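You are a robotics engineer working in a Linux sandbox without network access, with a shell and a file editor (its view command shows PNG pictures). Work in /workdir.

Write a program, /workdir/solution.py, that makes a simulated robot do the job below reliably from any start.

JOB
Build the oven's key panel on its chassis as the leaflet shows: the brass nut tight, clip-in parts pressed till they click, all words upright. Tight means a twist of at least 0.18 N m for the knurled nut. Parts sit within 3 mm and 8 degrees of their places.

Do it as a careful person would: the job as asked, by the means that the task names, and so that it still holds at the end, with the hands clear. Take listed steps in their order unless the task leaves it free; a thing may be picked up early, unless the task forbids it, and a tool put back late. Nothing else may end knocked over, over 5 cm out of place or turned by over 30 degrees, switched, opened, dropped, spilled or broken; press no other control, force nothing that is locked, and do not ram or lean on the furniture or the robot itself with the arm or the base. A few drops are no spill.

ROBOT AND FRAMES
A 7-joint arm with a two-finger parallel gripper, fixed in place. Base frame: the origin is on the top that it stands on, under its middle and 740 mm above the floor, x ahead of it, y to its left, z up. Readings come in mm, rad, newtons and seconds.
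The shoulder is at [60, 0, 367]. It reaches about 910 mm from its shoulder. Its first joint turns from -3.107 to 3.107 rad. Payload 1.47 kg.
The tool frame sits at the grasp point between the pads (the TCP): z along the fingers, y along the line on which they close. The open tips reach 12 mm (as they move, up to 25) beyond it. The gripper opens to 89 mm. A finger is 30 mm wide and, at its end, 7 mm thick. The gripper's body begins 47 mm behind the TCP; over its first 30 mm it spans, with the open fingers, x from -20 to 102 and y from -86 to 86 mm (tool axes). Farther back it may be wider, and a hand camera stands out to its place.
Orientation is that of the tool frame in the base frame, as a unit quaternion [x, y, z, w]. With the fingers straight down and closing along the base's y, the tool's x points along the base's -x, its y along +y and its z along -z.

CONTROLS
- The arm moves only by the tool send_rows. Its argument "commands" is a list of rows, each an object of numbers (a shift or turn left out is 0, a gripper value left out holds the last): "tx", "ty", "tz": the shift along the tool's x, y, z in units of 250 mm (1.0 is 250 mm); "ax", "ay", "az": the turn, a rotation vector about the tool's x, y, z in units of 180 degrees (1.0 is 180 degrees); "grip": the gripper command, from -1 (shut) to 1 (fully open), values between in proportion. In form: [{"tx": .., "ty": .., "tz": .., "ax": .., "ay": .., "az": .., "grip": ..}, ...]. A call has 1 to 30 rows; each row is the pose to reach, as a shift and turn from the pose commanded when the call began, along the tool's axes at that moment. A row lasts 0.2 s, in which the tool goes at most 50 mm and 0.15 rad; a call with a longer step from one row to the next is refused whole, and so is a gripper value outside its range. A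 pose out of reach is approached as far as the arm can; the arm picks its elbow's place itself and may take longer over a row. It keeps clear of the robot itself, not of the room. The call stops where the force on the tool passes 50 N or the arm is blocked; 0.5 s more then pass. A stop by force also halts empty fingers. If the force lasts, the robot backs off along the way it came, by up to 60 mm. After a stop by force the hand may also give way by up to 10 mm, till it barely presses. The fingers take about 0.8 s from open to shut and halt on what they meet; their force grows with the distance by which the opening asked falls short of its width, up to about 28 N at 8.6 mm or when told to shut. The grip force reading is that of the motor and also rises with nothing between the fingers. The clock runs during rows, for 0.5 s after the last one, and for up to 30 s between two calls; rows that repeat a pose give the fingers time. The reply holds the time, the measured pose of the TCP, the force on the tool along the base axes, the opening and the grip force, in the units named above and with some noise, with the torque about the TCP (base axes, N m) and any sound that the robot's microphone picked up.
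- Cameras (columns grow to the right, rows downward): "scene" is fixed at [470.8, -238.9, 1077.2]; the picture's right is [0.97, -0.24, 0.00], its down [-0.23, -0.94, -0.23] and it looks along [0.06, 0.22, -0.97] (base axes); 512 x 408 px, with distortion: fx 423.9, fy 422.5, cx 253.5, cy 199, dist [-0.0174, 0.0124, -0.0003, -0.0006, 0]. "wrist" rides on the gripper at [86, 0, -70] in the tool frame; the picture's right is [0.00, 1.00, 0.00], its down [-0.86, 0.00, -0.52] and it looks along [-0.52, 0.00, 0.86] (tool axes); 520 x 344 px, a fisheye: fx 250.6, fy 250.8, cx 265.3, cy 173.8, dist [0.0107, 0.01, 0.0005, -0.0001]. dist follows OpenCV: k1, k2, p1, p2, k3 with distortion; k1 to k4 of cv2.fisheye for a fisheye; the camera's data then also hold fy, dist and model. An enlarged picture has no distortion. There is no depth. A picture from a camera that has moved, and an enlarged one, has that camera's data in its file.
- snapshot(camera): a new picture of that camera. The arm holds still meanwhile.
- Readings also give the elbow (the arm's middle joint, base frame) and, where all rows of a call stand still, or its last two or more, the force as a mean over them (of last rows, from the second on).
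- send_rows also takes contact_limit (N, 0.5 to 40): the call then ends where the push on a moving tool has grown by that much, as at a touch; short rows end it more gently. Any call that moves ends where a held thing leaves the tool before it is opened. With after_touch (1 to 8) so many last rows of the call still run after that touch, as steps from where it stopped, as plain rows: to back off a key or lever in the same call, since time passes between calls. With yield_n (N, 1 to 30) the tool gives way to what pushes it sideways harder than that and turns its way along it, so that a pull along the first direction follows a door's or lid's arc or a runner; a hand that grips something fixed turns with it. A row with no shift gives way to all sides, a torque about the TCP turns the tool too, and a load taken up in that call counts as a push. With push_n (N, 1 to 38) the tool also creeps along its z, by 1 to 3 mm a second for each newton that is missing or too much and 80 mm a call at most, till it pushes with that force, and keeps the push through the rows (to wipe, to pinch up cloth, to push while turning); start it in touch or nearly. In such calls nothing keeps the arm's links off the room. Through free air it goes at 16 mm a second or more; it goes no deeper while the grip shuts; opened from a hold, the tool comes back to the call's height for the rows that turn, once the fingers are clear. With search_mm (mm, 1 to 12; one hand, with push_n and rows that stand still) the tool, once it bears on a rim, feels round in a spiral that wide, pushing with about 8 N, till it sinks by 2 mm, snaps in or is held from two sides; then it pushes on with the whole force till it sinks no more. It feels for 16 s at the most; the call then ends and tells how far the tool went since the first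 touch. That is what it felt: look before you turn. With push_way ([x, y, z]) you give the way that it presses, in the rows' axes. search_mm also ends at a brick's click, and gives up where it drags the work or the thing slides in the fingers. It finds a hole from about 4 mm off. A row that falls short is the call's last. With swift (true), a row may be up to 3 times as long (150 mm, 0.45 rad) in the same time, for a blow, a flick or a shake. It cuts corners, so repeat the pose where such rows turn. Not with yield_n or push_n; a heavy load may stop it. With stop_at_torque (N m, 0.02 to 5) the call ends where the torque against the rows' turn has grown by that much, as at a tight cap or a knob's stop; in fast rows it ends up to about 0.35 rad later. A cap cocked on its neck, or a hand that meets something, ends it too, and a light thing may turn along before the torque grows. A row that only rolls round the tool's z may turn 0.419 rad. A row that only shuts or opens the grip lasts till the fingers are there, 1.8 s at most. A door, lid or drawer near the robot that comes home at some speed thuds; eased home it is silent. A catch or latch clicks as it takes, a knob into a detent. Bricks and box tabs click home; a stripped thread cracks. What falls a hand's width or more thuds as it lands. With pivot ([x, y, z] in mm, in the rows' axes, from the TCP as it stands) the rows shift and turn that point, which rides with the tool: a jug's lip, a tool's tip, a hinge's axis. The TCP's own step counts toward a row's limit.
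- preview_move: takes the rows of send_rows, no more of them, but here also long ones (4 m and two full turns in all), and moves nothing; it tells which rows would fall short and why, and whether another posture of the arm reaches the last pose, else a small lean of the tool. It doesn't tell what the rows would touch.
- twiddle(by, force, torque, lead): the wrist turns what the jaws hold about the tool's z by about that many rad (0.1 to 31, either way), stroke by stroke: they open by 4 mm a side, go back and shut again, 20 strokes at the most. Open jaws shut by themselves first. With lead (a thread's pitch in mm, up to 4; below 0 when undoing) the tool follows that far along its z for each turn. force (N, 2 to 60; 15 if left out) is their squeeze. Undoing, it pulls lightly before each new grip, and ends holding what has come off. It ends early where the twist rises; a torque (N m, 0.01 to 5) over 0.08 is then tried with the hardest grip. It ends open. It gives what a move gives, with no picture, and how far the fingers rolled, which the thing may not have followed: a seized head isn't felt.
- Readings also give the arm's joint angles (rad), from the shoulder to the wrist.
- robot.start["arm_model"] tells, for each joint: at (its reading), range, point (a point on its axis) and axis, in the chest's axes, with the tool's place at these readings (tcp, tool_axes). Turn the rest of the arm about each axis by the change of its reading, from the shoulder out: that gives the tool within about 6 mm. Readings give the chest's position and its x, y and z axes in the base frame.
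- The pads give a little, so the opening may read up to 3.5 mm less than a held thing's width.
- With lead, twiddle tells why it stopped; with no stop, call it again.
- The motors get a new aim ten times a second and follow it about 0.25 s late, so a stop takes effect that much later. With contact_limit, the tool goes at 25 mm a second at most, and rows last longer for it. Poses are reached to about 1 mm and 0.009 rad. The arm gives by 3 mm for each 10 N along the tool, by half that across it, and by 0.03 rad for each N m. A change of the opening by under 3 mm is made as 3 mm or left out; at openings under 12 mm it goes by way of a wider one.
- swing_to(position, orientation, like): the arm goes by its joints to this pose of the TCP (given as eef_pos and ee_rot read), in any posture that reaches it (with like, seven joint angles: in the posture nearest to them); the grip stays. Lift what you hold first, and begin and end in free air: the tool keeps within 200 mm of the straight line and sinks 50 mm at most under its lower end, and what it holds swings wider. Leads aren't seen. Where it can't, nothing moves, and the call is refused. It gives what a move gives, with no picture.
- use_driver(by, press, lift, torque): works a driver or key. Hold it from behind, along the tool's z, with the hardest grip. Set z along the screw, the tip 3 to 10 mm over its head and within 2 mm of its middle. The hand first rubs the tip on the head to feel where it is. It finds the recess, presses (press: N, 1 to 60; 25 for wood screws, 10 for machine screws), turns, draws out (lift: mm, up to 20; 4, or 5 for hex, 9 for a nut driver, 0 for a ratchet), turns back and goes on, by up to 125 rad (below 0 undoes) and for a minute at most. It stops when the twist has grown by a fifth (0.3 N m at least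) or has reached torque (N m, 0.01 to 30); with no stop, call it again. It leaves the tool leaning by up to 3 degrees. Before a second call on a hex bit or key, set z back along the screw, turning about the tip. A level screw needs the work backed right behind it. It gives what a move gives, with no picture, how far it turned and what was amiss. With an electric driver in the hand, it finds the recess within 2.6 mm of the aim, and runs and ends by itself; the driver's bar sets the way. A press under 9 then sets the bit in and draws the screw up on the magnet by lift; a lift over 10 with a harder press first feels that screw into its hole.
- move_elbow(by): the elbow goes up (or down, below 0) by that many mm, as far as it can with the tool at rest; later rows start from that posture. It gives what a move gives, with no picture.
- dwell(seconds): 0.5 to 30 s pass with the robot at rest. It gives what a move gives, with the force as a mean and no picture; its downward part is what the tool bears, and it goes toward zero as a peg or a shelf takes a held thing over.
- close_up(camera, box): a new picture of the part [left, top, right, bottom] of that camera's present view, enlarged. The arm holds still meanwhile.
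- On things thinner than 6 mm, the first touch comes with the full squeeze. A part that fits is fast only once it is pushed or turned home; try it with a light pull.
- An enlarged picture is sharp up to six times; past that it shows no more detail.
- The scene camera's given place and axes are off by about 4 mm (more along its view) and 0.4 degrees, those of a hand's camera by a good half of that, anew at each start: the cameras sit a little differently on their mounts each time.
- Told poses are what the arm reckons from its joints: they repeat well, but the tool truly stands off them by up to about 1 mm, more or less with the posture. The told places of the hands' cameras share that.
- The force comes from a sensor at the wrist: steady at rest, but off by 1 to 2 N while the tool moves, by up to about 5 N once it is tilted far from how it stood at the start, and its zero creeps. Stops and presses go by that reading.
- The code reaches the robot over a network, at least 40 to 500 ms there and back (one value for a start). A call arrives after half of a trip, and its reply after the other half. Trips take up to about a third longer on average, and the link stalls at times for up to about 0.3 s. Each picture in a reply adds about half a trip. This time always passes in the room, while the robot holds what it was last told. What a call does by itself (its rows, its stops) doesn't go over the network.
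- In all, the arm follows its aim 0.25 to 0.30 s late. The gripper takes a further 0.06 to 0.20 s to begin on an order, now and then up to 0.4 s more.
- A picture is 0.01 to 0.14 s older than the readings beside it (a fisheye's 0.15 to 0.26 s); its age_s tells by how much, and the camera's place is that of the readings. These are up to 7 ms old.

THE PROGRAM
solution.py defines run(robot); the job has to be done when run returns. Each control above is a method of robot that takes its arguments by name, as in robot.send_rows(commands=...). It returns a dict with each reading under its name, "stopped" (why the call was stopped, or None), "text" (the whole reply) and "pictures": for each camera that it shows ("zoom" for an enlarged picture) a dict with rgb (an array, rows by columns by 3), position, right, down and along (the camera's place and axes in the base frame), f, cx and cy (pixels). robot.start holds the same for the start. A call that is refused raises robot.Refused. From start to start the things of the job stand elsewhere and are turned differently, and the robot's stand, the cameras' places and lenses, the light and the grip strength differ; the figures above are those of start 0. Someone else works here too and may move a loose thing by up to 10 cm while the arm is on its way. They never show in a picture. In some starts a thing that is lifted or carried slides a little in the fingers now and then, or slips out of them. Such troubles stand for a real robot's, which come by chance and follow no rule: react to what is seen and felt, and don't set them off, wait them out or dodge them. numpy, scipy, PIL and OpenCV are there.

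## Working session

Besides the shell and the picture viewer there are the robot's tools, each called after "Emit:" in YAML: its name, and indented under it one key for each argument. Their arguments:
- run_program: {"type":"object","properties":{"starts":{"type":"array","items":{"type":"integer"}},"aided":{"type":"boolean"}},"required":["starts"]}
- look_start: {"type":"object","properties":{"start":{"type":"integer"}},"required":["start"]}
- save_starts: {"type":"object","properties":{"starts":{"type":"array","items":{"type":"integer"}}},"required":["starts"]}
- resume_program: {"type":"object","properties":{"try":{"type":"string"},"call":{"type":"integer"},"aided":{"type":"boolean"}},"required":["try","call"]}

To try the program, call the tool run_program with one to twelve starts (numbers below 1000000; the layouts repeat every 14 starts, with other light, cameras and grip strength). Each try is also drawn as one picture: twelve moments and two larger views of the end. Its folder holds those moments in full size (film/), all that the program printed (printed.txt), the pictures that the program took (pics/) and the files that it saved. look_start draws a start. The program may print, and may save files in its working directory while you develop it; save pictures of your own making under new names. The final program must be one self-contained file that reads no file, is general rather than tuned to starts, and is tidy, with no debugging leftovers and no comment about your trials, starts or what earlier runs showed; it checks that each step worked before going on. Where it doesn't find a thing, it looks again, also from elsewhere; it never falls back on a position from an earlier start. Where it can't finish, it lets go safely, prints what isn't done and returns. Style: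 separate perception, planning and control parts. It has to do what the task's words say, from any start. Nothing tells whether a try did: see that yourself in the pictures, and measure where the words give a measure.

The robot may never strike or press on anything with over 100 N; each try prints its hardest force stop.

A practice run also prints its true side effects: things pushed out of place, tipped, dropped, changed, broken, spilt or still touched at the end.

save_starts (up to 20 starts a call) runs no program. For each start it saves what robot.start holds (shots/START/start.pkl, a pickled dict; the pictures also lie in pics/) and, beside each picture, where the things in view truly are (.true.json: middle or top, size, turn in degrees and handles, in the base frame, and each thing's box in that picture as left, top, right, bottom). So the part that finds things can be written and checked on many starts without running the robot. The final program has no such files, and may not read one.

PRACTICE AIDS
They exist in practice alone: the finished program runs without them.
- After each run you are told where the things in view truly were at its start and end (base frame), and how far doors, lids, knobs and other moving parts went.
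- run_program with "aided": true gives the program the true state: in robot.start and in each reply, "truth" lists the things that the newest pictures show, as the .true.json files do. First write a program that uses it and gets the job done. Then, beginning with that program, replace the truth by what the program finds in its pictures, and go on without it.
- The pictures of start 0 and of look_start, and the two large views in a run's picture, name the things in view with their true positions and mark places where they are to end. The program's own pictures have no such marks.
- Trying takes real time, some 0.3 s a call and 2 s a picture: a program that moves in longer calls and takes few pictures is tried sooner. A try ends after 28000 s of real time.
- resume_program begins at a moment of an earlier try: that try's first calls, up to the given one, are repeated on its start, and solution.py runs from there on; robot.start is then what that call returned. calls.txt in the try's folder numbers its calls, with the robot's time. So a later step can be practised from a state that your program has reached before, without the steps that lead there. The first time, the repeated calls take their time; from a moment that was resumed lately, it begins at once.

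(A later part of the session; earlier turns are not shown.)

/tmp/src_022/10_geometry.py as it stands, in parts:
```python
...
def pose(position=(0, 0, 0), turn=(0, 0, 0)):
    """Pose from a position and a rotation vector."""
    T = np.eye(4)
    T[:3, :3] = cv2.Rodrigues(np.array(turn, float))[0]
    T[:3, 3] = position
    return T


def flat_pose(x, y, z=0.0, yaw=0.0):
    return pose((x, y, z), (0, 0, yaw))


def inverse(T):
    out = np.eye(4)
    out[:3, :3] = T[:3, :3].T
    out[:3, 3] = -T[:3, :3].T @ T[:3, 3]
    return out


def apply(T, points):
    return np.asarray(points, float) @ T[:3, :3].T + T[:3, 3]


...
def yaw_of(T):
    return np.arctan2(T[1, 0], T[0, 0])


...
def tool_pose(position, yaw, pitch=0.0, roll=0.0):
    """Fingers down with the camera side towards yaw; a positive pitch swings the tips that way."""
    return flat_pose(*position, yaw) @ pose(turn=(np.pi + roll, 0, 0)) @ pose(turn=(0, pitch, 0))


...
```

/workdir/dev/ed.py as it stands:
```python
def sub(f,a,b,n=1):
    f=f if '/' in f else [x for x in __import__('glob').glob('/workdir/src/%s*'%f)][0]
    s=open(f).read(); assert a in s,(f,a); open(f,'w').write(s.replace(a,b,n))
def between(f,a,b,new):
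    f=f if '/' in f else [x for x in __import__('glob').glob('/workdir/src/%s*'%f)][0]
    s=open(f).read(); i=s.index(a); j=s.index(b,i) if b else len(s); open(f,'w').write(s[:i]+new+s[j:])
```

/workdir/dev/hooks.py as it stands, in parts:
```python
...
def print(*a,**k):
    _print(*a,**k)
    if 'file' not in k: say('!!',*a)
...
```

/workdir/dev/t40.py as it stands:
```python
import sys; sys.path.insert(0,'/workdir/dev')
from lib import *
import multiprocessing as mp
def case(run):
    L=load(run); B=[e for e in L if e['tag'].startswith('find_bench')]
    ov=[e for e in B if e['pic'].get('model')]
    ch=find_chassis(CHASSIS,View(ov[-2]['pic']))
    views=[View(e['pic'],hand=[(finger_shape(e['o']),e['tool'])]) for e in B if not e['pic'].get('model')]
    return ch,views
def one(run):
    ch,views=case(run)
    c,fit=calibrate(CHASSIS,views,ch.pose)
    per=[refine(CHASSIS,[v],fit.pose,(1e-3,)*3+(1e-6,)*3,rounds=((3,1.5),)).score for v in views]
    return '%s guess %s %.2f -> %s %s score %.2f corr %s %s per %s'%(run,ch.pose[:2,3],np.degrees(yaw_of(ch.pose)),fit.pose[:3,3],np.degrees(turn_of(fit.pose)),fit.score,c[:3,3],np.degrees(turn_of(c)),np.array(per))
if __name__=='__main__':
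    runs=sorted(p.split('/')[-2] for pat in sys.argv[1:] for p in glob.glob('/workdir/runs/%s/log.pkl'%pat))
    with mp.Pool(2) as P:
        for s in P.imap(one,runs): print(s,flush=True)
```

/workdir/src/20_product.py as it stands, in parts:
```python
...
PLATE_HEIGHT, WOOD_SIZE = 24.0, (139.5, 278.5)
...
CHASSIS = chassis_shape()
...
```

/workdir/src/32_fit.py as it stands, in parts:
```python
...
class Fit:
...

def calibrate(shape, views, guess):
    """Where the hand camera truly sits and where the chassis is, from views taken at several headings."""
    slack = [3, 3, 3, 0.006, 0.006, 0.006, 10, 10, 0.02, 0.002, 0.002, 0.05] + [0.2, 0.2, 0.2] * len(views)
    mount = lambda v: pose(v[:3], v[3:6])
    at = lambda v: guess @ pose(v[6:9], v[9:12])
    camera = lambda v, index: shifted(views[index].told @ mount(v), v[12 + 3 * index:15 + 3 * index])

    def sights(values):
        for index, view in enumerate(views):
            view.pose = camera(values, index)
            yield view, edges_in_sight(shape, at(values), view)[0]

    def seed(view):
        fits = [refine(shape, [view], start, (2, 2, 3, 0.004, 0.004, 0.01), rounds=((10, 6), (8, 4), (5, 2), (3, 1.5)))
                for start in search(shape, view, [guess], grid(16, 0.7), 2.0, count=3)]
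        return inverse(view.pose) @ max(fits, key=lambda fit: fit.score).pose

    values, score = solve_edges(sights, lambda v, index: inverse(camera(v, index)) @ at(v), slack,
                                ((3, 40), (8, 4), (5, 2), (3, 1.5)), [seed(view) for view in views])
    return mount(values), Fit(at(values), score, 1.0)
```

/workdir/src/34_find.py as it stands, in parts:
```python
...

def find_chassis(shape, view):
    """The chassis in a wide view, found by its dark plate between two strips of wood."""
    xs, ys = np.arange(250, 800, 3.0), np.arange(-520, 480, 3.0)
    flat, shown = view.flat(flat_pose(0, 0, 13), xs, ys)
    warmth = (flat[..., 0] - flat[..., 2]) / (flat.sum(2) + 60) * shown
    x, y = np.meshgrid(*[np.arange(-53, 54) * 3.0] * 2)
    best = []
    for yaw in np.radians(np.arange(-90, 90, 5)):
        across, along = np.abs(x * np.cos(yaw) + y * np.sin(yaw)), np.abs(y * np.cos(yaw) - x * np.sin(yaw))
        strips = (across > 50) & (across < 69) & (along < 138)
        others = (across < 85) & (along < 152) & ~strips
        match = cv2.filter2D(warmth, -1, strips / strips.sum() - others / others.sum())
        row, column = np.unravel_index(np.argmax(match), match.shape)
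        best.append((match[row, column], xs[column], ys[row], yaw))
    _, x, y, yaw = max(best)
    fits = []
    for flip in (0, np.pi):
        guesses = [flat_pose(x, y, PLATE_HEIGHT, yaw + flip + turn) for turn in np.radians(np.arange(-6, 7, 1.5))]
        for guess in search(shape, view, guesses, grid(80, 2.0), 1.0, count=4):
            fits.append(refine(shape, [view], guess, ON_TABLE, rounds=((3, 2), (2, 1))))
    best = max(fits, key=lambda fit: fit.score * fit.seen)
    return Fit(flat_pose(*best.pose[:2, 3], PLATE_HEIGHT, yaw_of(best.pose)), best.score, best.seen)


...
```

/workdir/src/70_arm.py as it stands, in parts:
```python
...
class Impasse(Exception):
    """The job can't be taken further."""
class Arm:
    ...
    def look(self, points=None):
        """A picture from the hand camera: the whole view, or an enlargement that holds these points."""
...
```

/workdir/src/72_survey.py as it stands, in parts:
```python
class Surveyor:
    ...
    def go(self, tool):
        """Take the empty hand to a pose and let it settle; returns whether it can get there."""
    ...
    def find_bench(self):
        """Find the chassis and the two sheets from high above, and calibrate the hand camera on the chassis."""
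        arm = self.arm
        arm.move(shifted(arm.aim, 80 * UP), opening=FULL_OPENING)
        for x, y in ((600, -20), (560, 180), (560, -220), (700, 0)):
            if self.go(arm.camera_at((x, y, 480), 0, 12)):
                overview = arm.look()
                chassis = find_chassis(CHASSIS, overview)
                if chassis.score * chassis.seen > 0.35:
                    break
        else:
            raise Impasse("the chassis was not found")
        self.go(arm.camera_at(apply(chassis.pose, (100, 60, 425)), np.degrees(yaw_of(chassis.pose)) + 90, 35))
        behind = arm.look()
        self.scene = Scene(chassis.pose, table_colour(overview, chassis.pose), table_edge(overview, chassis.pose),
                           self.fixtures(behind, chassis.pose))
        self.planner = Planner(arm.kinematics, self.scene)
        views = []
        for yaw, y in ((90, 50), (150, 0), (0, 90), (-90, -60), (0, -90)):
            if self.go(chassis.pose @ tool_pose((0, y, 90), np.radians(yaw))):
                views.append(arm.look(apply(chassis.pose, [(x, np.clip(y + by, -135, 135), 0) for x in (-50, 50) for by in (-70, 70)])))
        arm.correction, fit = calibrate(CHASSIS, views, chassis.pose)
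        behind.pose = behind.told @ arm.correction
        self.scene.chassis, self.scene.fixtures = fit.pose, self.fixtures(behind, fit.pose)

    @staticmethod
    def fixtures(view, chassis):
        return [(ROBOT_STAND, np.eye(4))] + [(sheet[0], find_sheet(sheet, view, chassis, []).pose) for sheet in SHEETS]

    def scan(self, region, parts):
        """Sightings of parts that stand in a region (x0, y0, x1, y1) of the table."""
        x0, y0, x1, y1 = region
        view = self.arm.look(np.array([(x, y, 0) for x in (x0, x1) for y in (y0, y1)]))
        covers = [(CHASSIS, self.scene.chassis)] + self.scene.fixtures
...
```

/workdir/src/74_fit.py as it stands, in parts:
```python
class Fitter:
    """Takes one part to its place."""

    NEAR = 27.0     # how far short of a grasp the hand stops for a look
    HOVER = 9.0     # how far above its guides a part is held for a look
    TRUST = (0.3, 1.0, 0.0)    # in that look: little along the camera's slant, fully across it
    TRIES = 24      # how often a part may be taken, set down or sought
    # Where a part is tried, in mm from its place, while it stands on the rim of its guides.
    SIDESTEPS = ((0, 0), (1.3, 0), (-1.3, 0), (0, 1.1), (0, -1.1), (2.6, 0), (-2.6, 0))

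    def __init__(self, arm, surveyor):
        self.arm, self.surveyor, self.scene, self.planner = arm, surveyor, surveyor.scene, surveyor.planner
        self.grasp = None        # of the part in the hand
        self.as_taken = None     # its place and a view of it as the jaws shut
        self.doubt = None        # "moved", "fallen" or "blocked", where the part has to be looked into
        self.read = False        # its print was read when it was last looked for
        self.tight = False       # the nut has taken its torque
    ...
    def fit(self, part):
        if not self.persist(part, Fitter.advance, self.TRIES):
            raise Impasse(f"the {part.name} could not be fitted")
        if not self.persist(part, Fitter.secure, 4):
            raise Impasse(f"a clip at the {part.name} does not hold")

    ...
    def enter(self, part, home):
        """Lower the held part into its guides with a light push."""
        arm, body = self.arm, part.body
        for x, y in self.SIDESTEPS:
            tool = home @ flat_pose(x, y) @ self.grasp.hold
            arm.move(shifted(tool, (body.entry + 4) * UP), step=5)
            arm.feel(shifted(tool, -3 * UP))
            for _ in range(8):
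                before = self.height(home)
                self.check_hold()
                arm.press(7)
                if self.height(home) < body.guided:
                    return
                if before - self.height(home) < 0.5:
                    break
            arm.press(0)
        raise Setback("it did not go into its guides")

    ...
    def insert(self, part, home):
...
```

```bash
cd /workdir; cat > dev/t41.py <<'E'
import sys; sys.path.insert(0,'/workdir/dev')
from t40 import *
def one(run):
    rng=np.random.default_rng(abs(hash(run))%1000)
    ch,views=case(run); told=[v.told.copy() for v in views]
    c0,f0=calibrate(CHASSIS,views,ch.pose); out=[]
    for k in range(4):
        m=pose(rng.normal(0,3.2,3),rng.normal(0,0.005,3))
        for v,t in zip(views,told): v.told=t@c0@inverse(m); v.pose=v.told.copy()
        g=f0.pose@flat_pose(*rng.normal(0,4,2),0,rng.normal(0,0.008)); g=flat_pose(*g[:2,3],24,yaw_of(g))
        c,f=calibrate(CHASSIS,views,g)
        out.append('%.2f/%.1f/%.1f'%(f.score,np.linalg.norm((f.pose-f0.pose)[:2,3]),np.linalg.norm((c-m)[:3,3]))+(' BAD m%s g%s'%(m[:3,3],(g-f0.pose)[:2,3]) if f.score<f0.score-0.03 else ''))
    return '%s %.2f  '%(run,f0.score)+'  '.join(out)
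if __name__=='__main__':
    runs=sorted(p.split('/')[-2] for pat in sys.argv[1:] for p in glob.glob('/workdir/runs/%s/log.pkl'%pat))
    with mp.Pool(2) as P:
        for s in P.imap(one,runs): print(s,flush=True)
E
export OMP_NUM_THREADS=1; time python3 dev/t41.py '023*' '024*' '018*'
```

```text
018_start42 0.82  0.82/0.0/0.1  0.82/0.0/0.0  0.82/0.0/0.1  0.82/0.0/0.0
018_start43 0.74  0.74/0.0/0.0  0.74/0.0/0.1  0.74/0.0/0.0  0.74/0.0/0.0
018_start44 0.81  0.81/0.0/0.0  0.81/0.0/0.1  0.81/0.0/0.0  0.81/0.0/0.0
018_start45 0.75  0.75/0.0/0.0  0.75/0.0/0.0  0.75/0.0/0.1  0.75/0.0/0.1
018_start46 0.80  0.80/0.0/0.0  0.80/0.0/0.1  0.80/0.0/0.1  0.80/0.0/0.0
018_start47 0.77  0.77/0.0/0.0  0.77/0.0/0.0  0.77/0.0/0.0  0.77/0.0/0.0
018_start48 0.81  0.81/0.0/0.0  0.81/0.0/0.0  0.81/0.0/0.0  0.81/0.0/0.0
018_start49 0.81  0.81/0.0/0.0  0.81/0.0/0.0  0.81/0.0/0.1  0.81/0.0/0.1
018_start50 0.81  0.81/0.0/0.1  0.80/0.0/0.1  0.70/1.0/0.8 BAD m[-7.82 -4.16 -2.92] g[11.35 -2.72]  0.81/0.0/0.0
018_start51 0.72  0.72/0.0/0.1  0.72/0.0/0.1  0.72/0.0/0.0  0.72/0.0/0.0
018_start53 0.81  0.81/0.0/0.1  0.81/0.0/0.1  0.81/0.0/0.0  0.81/0.0/0.1
018_start54 0.81  0.81/0.0/0.1  0.81/0.0/0.1  0.81/0.0/0.0  0.81/0.0/0.1
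023_start56 0.81  0.81/0.0/0.0  0.81/0.0/0.0  0.81/0.0/0.1  0.81/0.0/0.0
023_start57 0.79  0.79/0.0/0.1  0.79/0.0/0.1  0.79/0.0/0.0  0.79/0.0/0.0
023_start58 0.82  0.82/0.0/0.1  0.82/0.0/0.1  0.82/0.0/0.0  0.82/0.0/0.1
023_start59 0.81  0.81/0.0/0.0  0.81/0.0/0.1  0.81/0.0/0.0  0.81/0.0/0.1
023_start60 0.82  0.82/0.0/0.0  0.82/0.0/0.1  0.82/0.0/0.1  0.82/0.0/0.0
023_start61 0.81  0.81/0.0/0.1  0.81/0.0/0.0  0.81/0.0/0.1  0.81/0.0/0.0
023_start62 0.82  0.82/0.0/0.0  0.82/0.0/0.0  0.82/0.0/0.1  0.82/0.0/0.1
023_start63 0.81  0.81/0.0/0.1  0.81/0.0/0.1  0.81/0.0/0.1  0.81/0.0/0.0
023_start64 0.80  0.80/0.0/0.0  0.80/0.0/0.0  0.80/0.0/0.0  0.80/0.0/0.1
023_start65 0.74  0.74/0.0/0.1  0.74/0.0/0.0  0.74/0.0/0.1  0.74/0.0/0.0
023_start67 0.78  0.78/0.0/0.0  0.78/0.0/0.0  0.78/0.0/0.1  0.78/0.0/0.1
023_start68 0.79  0.78/0.0/0.1  0.78/0.0/0.0  0.78/0.0/0.1  0.78/0.0/0.1
024_start69 0.81  0.81/0.0/0.0  0.81/0.0/0.1  0.81/0.0/0.1  0.81/0.0/0.0
024_start70 0.82  0.82/0.0/0.0  0.82/0.0/0.1  0.75/0.5/0.6 BAD m[-0.77  3.98 -6.77] g[-0.18 -2.17]  0.82/0.0/0.1
024_start71 0.80  0.80/0.0/0.0  0.80/0.0/0.1  0.80/0.0/0.1  0.80/0.0/0.0
024_start72 0.80  0.80/0.0/0.0  0.80/0.0/0.0  0.80/0.0/0.1  0.78/0.0/0.1
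024_start73 0.82  0.82/0.0/0.0  0.82/0.0/0.1  0.82/0.0/0.1  0.82/0.0/0.1
024_start74 0.81  0.81/0.0/0.0  0.81/0.0/0.1  0.81/0.0/0.0  0.81/0.0/0.0
024_start75 0.82  0.82/0.0/0.0  0.82/0.0/0.1  0.82/0.0/0.1  0.82/0.0/0.0
024_start76 0.81  0.81/0.0/0.1  0.81/0.0/0.0  0.81/0.0/0.0  0.81/0.0/0.1
024_start77 0.81  0.81/0.0/0.1  0.81/0.0/0.0  0.81/0.0/0.1  0.81/0.0/0.0
024_start78 0.78  0.78/0.0/0.0  0.78/0.0/0.1  0.78/0.0/0.1  0.78/0.0/0.1
024_start79 0.82  0.82/0.0/0.1  0.82/0.0/0.1  0.82/0.0/0.1  0.82/0.0/0.1
024_start81 0.79  0.79/0.0/0.0  0.79/0.0/0.1  0.79/0.0/0.0  0.79/0.0/0.0
real	2m28.943s
user	4m45.509s
sys	0m3.110s
```

```bash
cd /workdir; grep -n ">>\|!!\|sight\|base" runs/024_start75/trace.txt | sed -n 20,110p | cut -c1-150
```

```text
102: 77 close_up #19 take/sight switch board
103:  sight switch board  q 0.85 True [-1.78 -0.74] -0.0 at [252.87 101.57   0.02]
111:  >> touch [-164.61  101.23  -24.23] [ 0.1 -0.4  0.9] ['snap']
116: 87 close_up #20 take/sight switch board
117:  sight switch board  q 0.85 True [-0.75  2.09] -0.1 at [285.71 152.54   0.  ]
126:  base 0.82 0.16 [-0.2   0.02  0.03]
129:  >> touch [-0.3  -0.37  4.06] [-0.1 -0.7  0.5] []
131:  >> press 7 [-0.05 -1.32  3.26] [-0.2 -1.7  6. ] []
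133:  >> press 14 [-0.9  -2.12  0.45] [ 1.8 -2.6  8.8] []
135:  >> press 19 [-0.65 -2.52 -0.35] [ 2.1  0.9 16.1] ['snap']
137:  >> press 2 [-0.65 -2.42 -0.44] [-0.9  0.2  1.7] ['snap']
147:107 close_up #24 take/sight display board
148:  sight display board  q 0.57 True [-0.97 -1.94] -0.1 at [181.62 238.73   0.06]
156:  >> touch [-164.64   33.62  -23.97] [-0.1  0.1  0.4] ['snap']
162:118 close_up #25 take/sight display board
163:  sight display board  q 0.82 True [2.12 1.63] -0.3 at [288.58 152.07   0.  ]
172:  base 0.79 0.13 [-0.2  -0.04 -0.  ]
175:  >> touch [-0.11 -0.3   3.87] [-0.3 -1.6  1.4] []
177:  >> press 7 [-1.26 -1.45  2.87] [ 0.7 -1.5  4.5] []
179:  >> press 14 [-0.8  -1.94  0.47] [ 1.6 -0.2 10.5] []
181:  >> press 19 [-0.55 -2.39 -0.43] [ 1.6 -0.4 16.8] ['snap']
183:  >> press 2 [-0.5  -2.35 -0.53] [1.3 0.  0.3] ['snap']
192:137 close_up #29 take/sight scale ring
193:  sight scale ring  q 0.74 True [-2.5  -0.05] 0.0 at [746.79 -44.8   -0.05]
203:  base 0.47 0.22 [0.19 0.04 0.07]
206:  >> touch [-0.02 -0.19 27.11] [ 0.1 -0.1  0.8] []
208:  >> press 7 [ 0.19 -0.11 27.01] [-0.7  0.7  7.7] []
210:  >> press 0 [-0.18  0.18 27.91] [ 0.1  0.1 -0.1] []
213:  >> touch [ 0.52 -0.62 26.91] [-0.5  0.   0.4] []
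215:  >> press 7 [ 0.74 -0.91 26.91] [ 0.3 -0.3  5.8] []
217:  >> press 0 [ 0.53 -1.29 26.81] [ 0.  -0.4 -0.8] []
220:  >> touch [ 0.13  0.71 27.01] [-0.2  0.1  0.2] []
222:  >> press 7 [ 0.24  0.79 27.01] [ 0.6 -0.5  6.1] []
224:  >> press 0 [ 0.03  0.91 27.01] [-0.2  0.5  0.3] []
227:  >> touch [ 0.83  0.21 26.91] [-0.1  0.1  0.3] []
229:  >> press 7 [ 0.94  0.19 26.91] [ 0.6 -0.5  6. ] []
231:  >> press 0 [ 0.93  0.21 26.91] [ 0.  -0.1 -0.1] []
234:  >> touch [-0.57  0.31 26.81] [-0.1  0.   0.1] []
236:  >> press 7 [-0.56  0.29 26.71] [ 0.5 -0.5  6.2] []
238:  >> press 0 [-0.6   0.37 26.71] [0.  0.1 0.3] []
241:  >> touch [ 1.19 -2.41 26.51] [-0.8  0.2  0.1] []
243:  >> press 7 [-1.27 -2.64 21.91] [ 0.3 -1.  -0.4] []
245:  >> press 7 [-3.43 -3.28 18.61] [ 1.5 -1.5  0.2] []
247:  >> press 7 [-2.66 -3.97 17.61] [ 2.  -1.   3.5] []
249:  >> press 7 [-2.36 -4.97 15.21] [ 3.1 -1.9  1.1] []
251:  >> press 7 [-2.46 -4.77 12.31] [ 3.1 -1.   0.7] []
253:  >> press 7 [-2.14 -5.2   9.51] [2.5 0.5 0.1] []
255:  >> press 7 [-2.16 -5.2   7.01] [3.3 0.3 0.8] []
257:  >> press 7 [-2.16 -4.9   4.71] [ 3.1 -0.1  1.1] []
259:  >> press 0 [-1.44 -4.85  5.21] [-1.1 -0.4 -0.2] []
262:  >> touch [-0.53  2.03 26.81] [ 0.1 -0.6 -0.2] []
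264:  >> press 7 [-0.72  2.21 26.71] [-0.6 -0.1  6.6] []
266:  >> press 0 [-1.59  1.3  26.51] [ 0.1 -0.8  0. ] []
267:!! scale ring: it did not go into its guides
272:  >> touch [ 135.87 -108.88  -23.69] [ 0.7 -0.1  0.9] []
277:187 close_up #32 take/sight scale ring
278:  sight scale ring  q 0.75 True [-1.11  2.71] -0.0 at [ 585.35 -131.83    0.  ]
287:  base 0.49 0.21 [0.06 0.35 0.07]
290:  >> touch [ 0.49  0.34 26.65] [-0.1  0.   0.6] []
292:  >> press 7 [ 0.06  0.15 26.55] [0.1 0.9 7. ] []
294:  >> press 0 [-0.14  0.1  26.65] [0.  0.4 0.7] []
297:  >> touch [ 0.06 -2.2  25.35] [ 0.  -0.1  0.7] []
299:  >> press 7 [-1.74 -2.7  22.05] [ 0.1 -2.8  1.2] []
301:  >> press 7 [-2.77 -3.09 19.65] [ 1.4 -1.   0.3] []
303:  >> press 7 [-2.78 -3.92 17.65] [ 1.7 -1.8  3.6] []
305:  >> press 7 [-2.18 -4.52 16.55] [ 1.8 -1.7  4.8] []
307:  >> press 7 [-2.32 -4.89 14.65] [ 2.3 -0.9  1.1] []
309:  >> press 7 [-2.39 -5.1  12.25] [ 2.3 -0.6  0.9] []
311:  >> press 7 [-2.32 -5.49 10.55] [3.2 0.6 1.1] []
313:  >> press 7 [-2.09 -5.2   7.65] [ 2.3 -1.1  1.1] []
315:  >> press 0 [-1.9  -5.63  8.15] [ 0.7  2.1 -0.4] []
318:  >> touch [-0.36  1.89 26.55] [0.3 0.1 0.7] []
320:  >> press 7 [-0.59  2.4  25.85] [-1.1 -0.4  7.4] []
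322:  >> press 7 [-0.49  2.5  25.85] [-0.5  0.4  7.8] []
324:  >> press 0 [-0.96  2.29 26.75] [-0.2  0.   0.1] []
327:  >> touch [ 0.84  0.99 26.15] [0.1 0.1 1.3] []
329:  >> press 7 [ 0.91  1.1  26.05] [-0.6  0.6  7.8] []
331:  >> press 0 [ 0.94  1.19 27.05] [0.2 0.1 0.2] []
334:  >> touch [-0.56 -1.26 25.05] [ 0.3 -0.6  0.5] []
336:  >> press 7 [-2.06 -2.46 21.65] [ 0.1 -2.9  1.3] []
338:  >> press 7 [-2.72 -2.79 19.65] [ 1.4 -2.   0.6] []
340:  >> press 7 [-3.16 -3.61 17.25] [ 2.8 -0.8  2.1] []
342:  >> press 7 [-2.17 -4.04 16.25] [ 2.6 -1.8  5.4] []
344:  >> press 7 [-2.08 -4.82 14.25] [ 3.  -0.6  0.6] []
346:  >> press 7 [-2.22 -4.89 12.15] [ 2.2 -0.7  0.2] []
348:  >> press 7 [-2.11 -5.01  9.85] [ 3.3 -0.3  1.3] []
350:  >> press 7 [-2.02 -5.09  6.55] [ 1.3 -0.2  0.1] []
352:  >> press 0 [-2.02 -5.09  6.55] [ 0.9  0.  -0.1] []
355:  >> touch [ 0.63 -1.84 25.35] [-0.4 -0.2  0.1] []
357:  >> press 7 [-1.37 -2.44 21.95] [ 0.3 -2.6  0.6] []
359:  >> press 7 [-2.37 -3.04 18.25] [ 0.3 -1.   0.1] []
```

```bash
cd /workdir; python3 - <<'E'
exec(open('dev/ed.py').read())
between('72','''        views = []
        for yaw, y in ((90, 50)''','''    @staticmethod''','''        results = [self.calibrate()]
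        while results[-1][1].score < 0.65 and len(results) < 3:
            results.append(self.calibrate(25 * len(results)))
        arm.correction, fit = max(results, key=lambda result: result[1].score)
        behind.pose = behind.told @ arm.correction
        self.scene.chassis, self.scene.fixtures = fit.pose, self.fixtures(behind, fit.pose)

    def calibrate(self, turn=0):
        """The hand camera's correction and the fit of the chassis, from close views on several sides of it."""
        chassis, views = self.scene.chassis, []
        for yaw, y in ((90, 50), (150, 0), (0, 90), (-90, -60), (0, -90)):
            if self.go(chassis @ tool_pose((0, y, 90), np.radians(yaw - turn))):
                corners = [(x, np.clip(y + by, -135, 135), 0) for x in (-50, 50) for by in (-70, 70)]
                views.append(self.arm.look(apply(chassis, corners)))
        if len(views) < 2:
            raise Impasse("the chassis can't be seen from close by")
        return fit_mount(CHASSIS, views, levelled(fit_mount(CHASSIS, views, chassis)[1].pose))

''')
sub('32','def calibrate(shape, views, guess):','def fit_mount(shape, views, guess):')
sub('34','''    return Fit(flat_pose(*best.pose[:2, 3], PLATE_HEIGHT, yaw_of(best.pose)), best.score, best.seen)''','''    return Fit(levelled(best.pose), best.score, best.seen)''')
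sub('34','''def find_chassis(shape, view):''','''def levelled(chassis):
    return flat_pose(*chassis[:2, 3], PLATE_HEIGHT, yaw_of(chassis))


def find_chassis(shape, view):''')
sub('74','''            for _ in range(8):
                before''','''            for _ in range(16):
                before''')
sub('74','(2.6, 0), (-2.6, 0))','(2.6, 0), (-2.6, 0), (0, 2.4), (0, -2.4))')
E
sed -i 's/calibrate(CHASSIS,views,\([a-z.]*\))/fit_mount(CHASSIS,views,levelled(fit_mount(CHASSIS,views,\1)[1].pose))/' dev/t40.py dev/t41.py; grep -n fit_mount dev/t4[01].py; sed -i 's/for k in range(4)/for k in range(3)/; s/normal(0,3.2,3)/normal(0,4,3)/' dev/t41.py
export OMP_NUM_THREADS=1; time python3 dev/t41.py '023*' '024*' '018*'
```

```text
dev/t40.py:12:    c,fit=fit_mount(CHASSIS,views,levelled(fit_mount(CHASSIS,views,ch.pose)[1].pose))
dev/t41.py:6:    c0,f0=fit_mount(CHASSIS,views,levelled(fit_mount(CHASSIS,views,ch.pose)[1].pose)); out=[]
dev/t41.py:11:        c,f=fit_mount(CHASSIS,views,levelled(fit_mount(CHASSIS,views,g)[1].pose))
018_start42 0.82  0.82/0.0/0.0  0.82/0.0/0.1  0.82/0.0/0.0
018_start43 0.74  0.74/0.0/0.0  0.74/0.0/0.0  0.74/0.0/0.1
018_start44 0.81  0.81/0.0/0.1  0.81/0.0/0.0  0.81/0.0/0.0
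018_start45 0.75  0.75/0.0/0.1  0.75/0.0/0.1  0.75/0.0/0.0
018_start46 0.80  0.80/0.0/0.0  0.80/0.0/0.1  0.80/0.0/0.1
018_start47 0.77  0.77/0.0/0.0  0.77/0.0/0.0  0.77/0.0/0.1
018_start48 0.81  0.81/0.0/0.0  0.81/0.0/0.0  0.81/0.0/0.0
018_start49 0.81  0.81/0.0/0.0  0.81/0.0/0.1  0.81/0.0/0.0
018_start50 0.80  0.80/0.0/0.0  0.80/0.0/0.0  0.81/0.0/0.1
018_start51 0.72  0.72/0.0/0.0  0.72/0.0/0.1  0.72/0.0/0.1
018_start53 0.81  0.81/0.0/0.1  0.81/0.0/0.0  0.81/0.0/0.1
018_start54 0.81  0.81/0.0/0.0  0.81/0.0/0.1  0.81/0.0/0.0
023_start56 0.81  0.81/0.0/0.0  0.81/0.0/0.0  0.81/0.0/0.1
023_start57 0.79  0.79/0.0/0.0  0.79/0.0/0.1  0.79/0.0/0.0
023_start58 0.82  0.82/0.0/0.0  0.82/0.0/0.0  0.82/0.0/0.0
023_start59 0.81  0.81/0.0/0.0  0.81/0.0/0.0  0.81/0.0/0.0
023_start60 0.82  0.82/0.0/0.0  0.82/0.0/0.0  0.82/0.0/0.0
023_start61 0.81  0.81/0.0/0.1  0.81/0.0/0.1  0.81/0.0/0.1
023_start62 0.82  0.82/0.0/0.1  0.82/0.0/0.0  0.82/0.0/0.0
023_start63 0.81  0.81/0.0/0.0  0.81/0.0/0.0  0.81/0.0/0.1
023_start64 0.80  0.80/0.0/0.0  0.80/0.0/0.1  0.80/0.0/0.1
023_start65 0.74  0.74/0.0/0.1  0.74/0.0/0.0  0.74/0.0/0.1
023_start67 0.78  0.78/0.0/0.1  0.78/0.0/0.1  0.78/0.0/0.1
023_start68 0.78  0.78/0.0/0.1  0.78/0.0/0.1  0.78/0.0/0.1
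024_start69 0.81  0.81/0.0/0.0  0.81/0.0/0.0  0.81/0.0/0.1
024_start70 0.82  0.82/0.0/0.1  0.82/0.0/0.1  0.82/0.0/0.0
024_start71 0.80  0.80/0.0/0.0  0.80/0.0/0.0  0.80/0.0/0.0
024_start72 0.80  0.80/0.0/0.1  0.80/0.0/0.0  0.80/0.0/0.0
024_start73 0.82  0.82/0.0/0.0  0.82/0.0/0.0  0.82/0.0/0.0
024_start74 0.81  0.81/0.0/0.0  0.81/0.0/0.0  0.81/0.0/0.0
024_start75 0.82  0.82/0.0/0.1  0.82/0.0/0.0  0.82/0.0/0.0
024_start76 0.81  0.81/0.0/0.1  0.81/0.0/0.1  0.81/0.0/0.0
024_start77 0.81  0.81/0.0/0.1  0.81/0.0/0.1  0.81/0.0/0.1
024_start78 0.78  0.78/0.0/0.1  0.78/0.0/0.0  0.78/0.0/0.0
024_start79 0.82  0.82/0.0/0.0  0.82/0.0/0.1  0.82/0.0/0.1
024_start81 0.79  0.79/0.0/0.1  0.79/0.0/0.0  0.79/0.0/0.1
real	3m37.995s
user	7m1.821s
sys	0m3.617s
```

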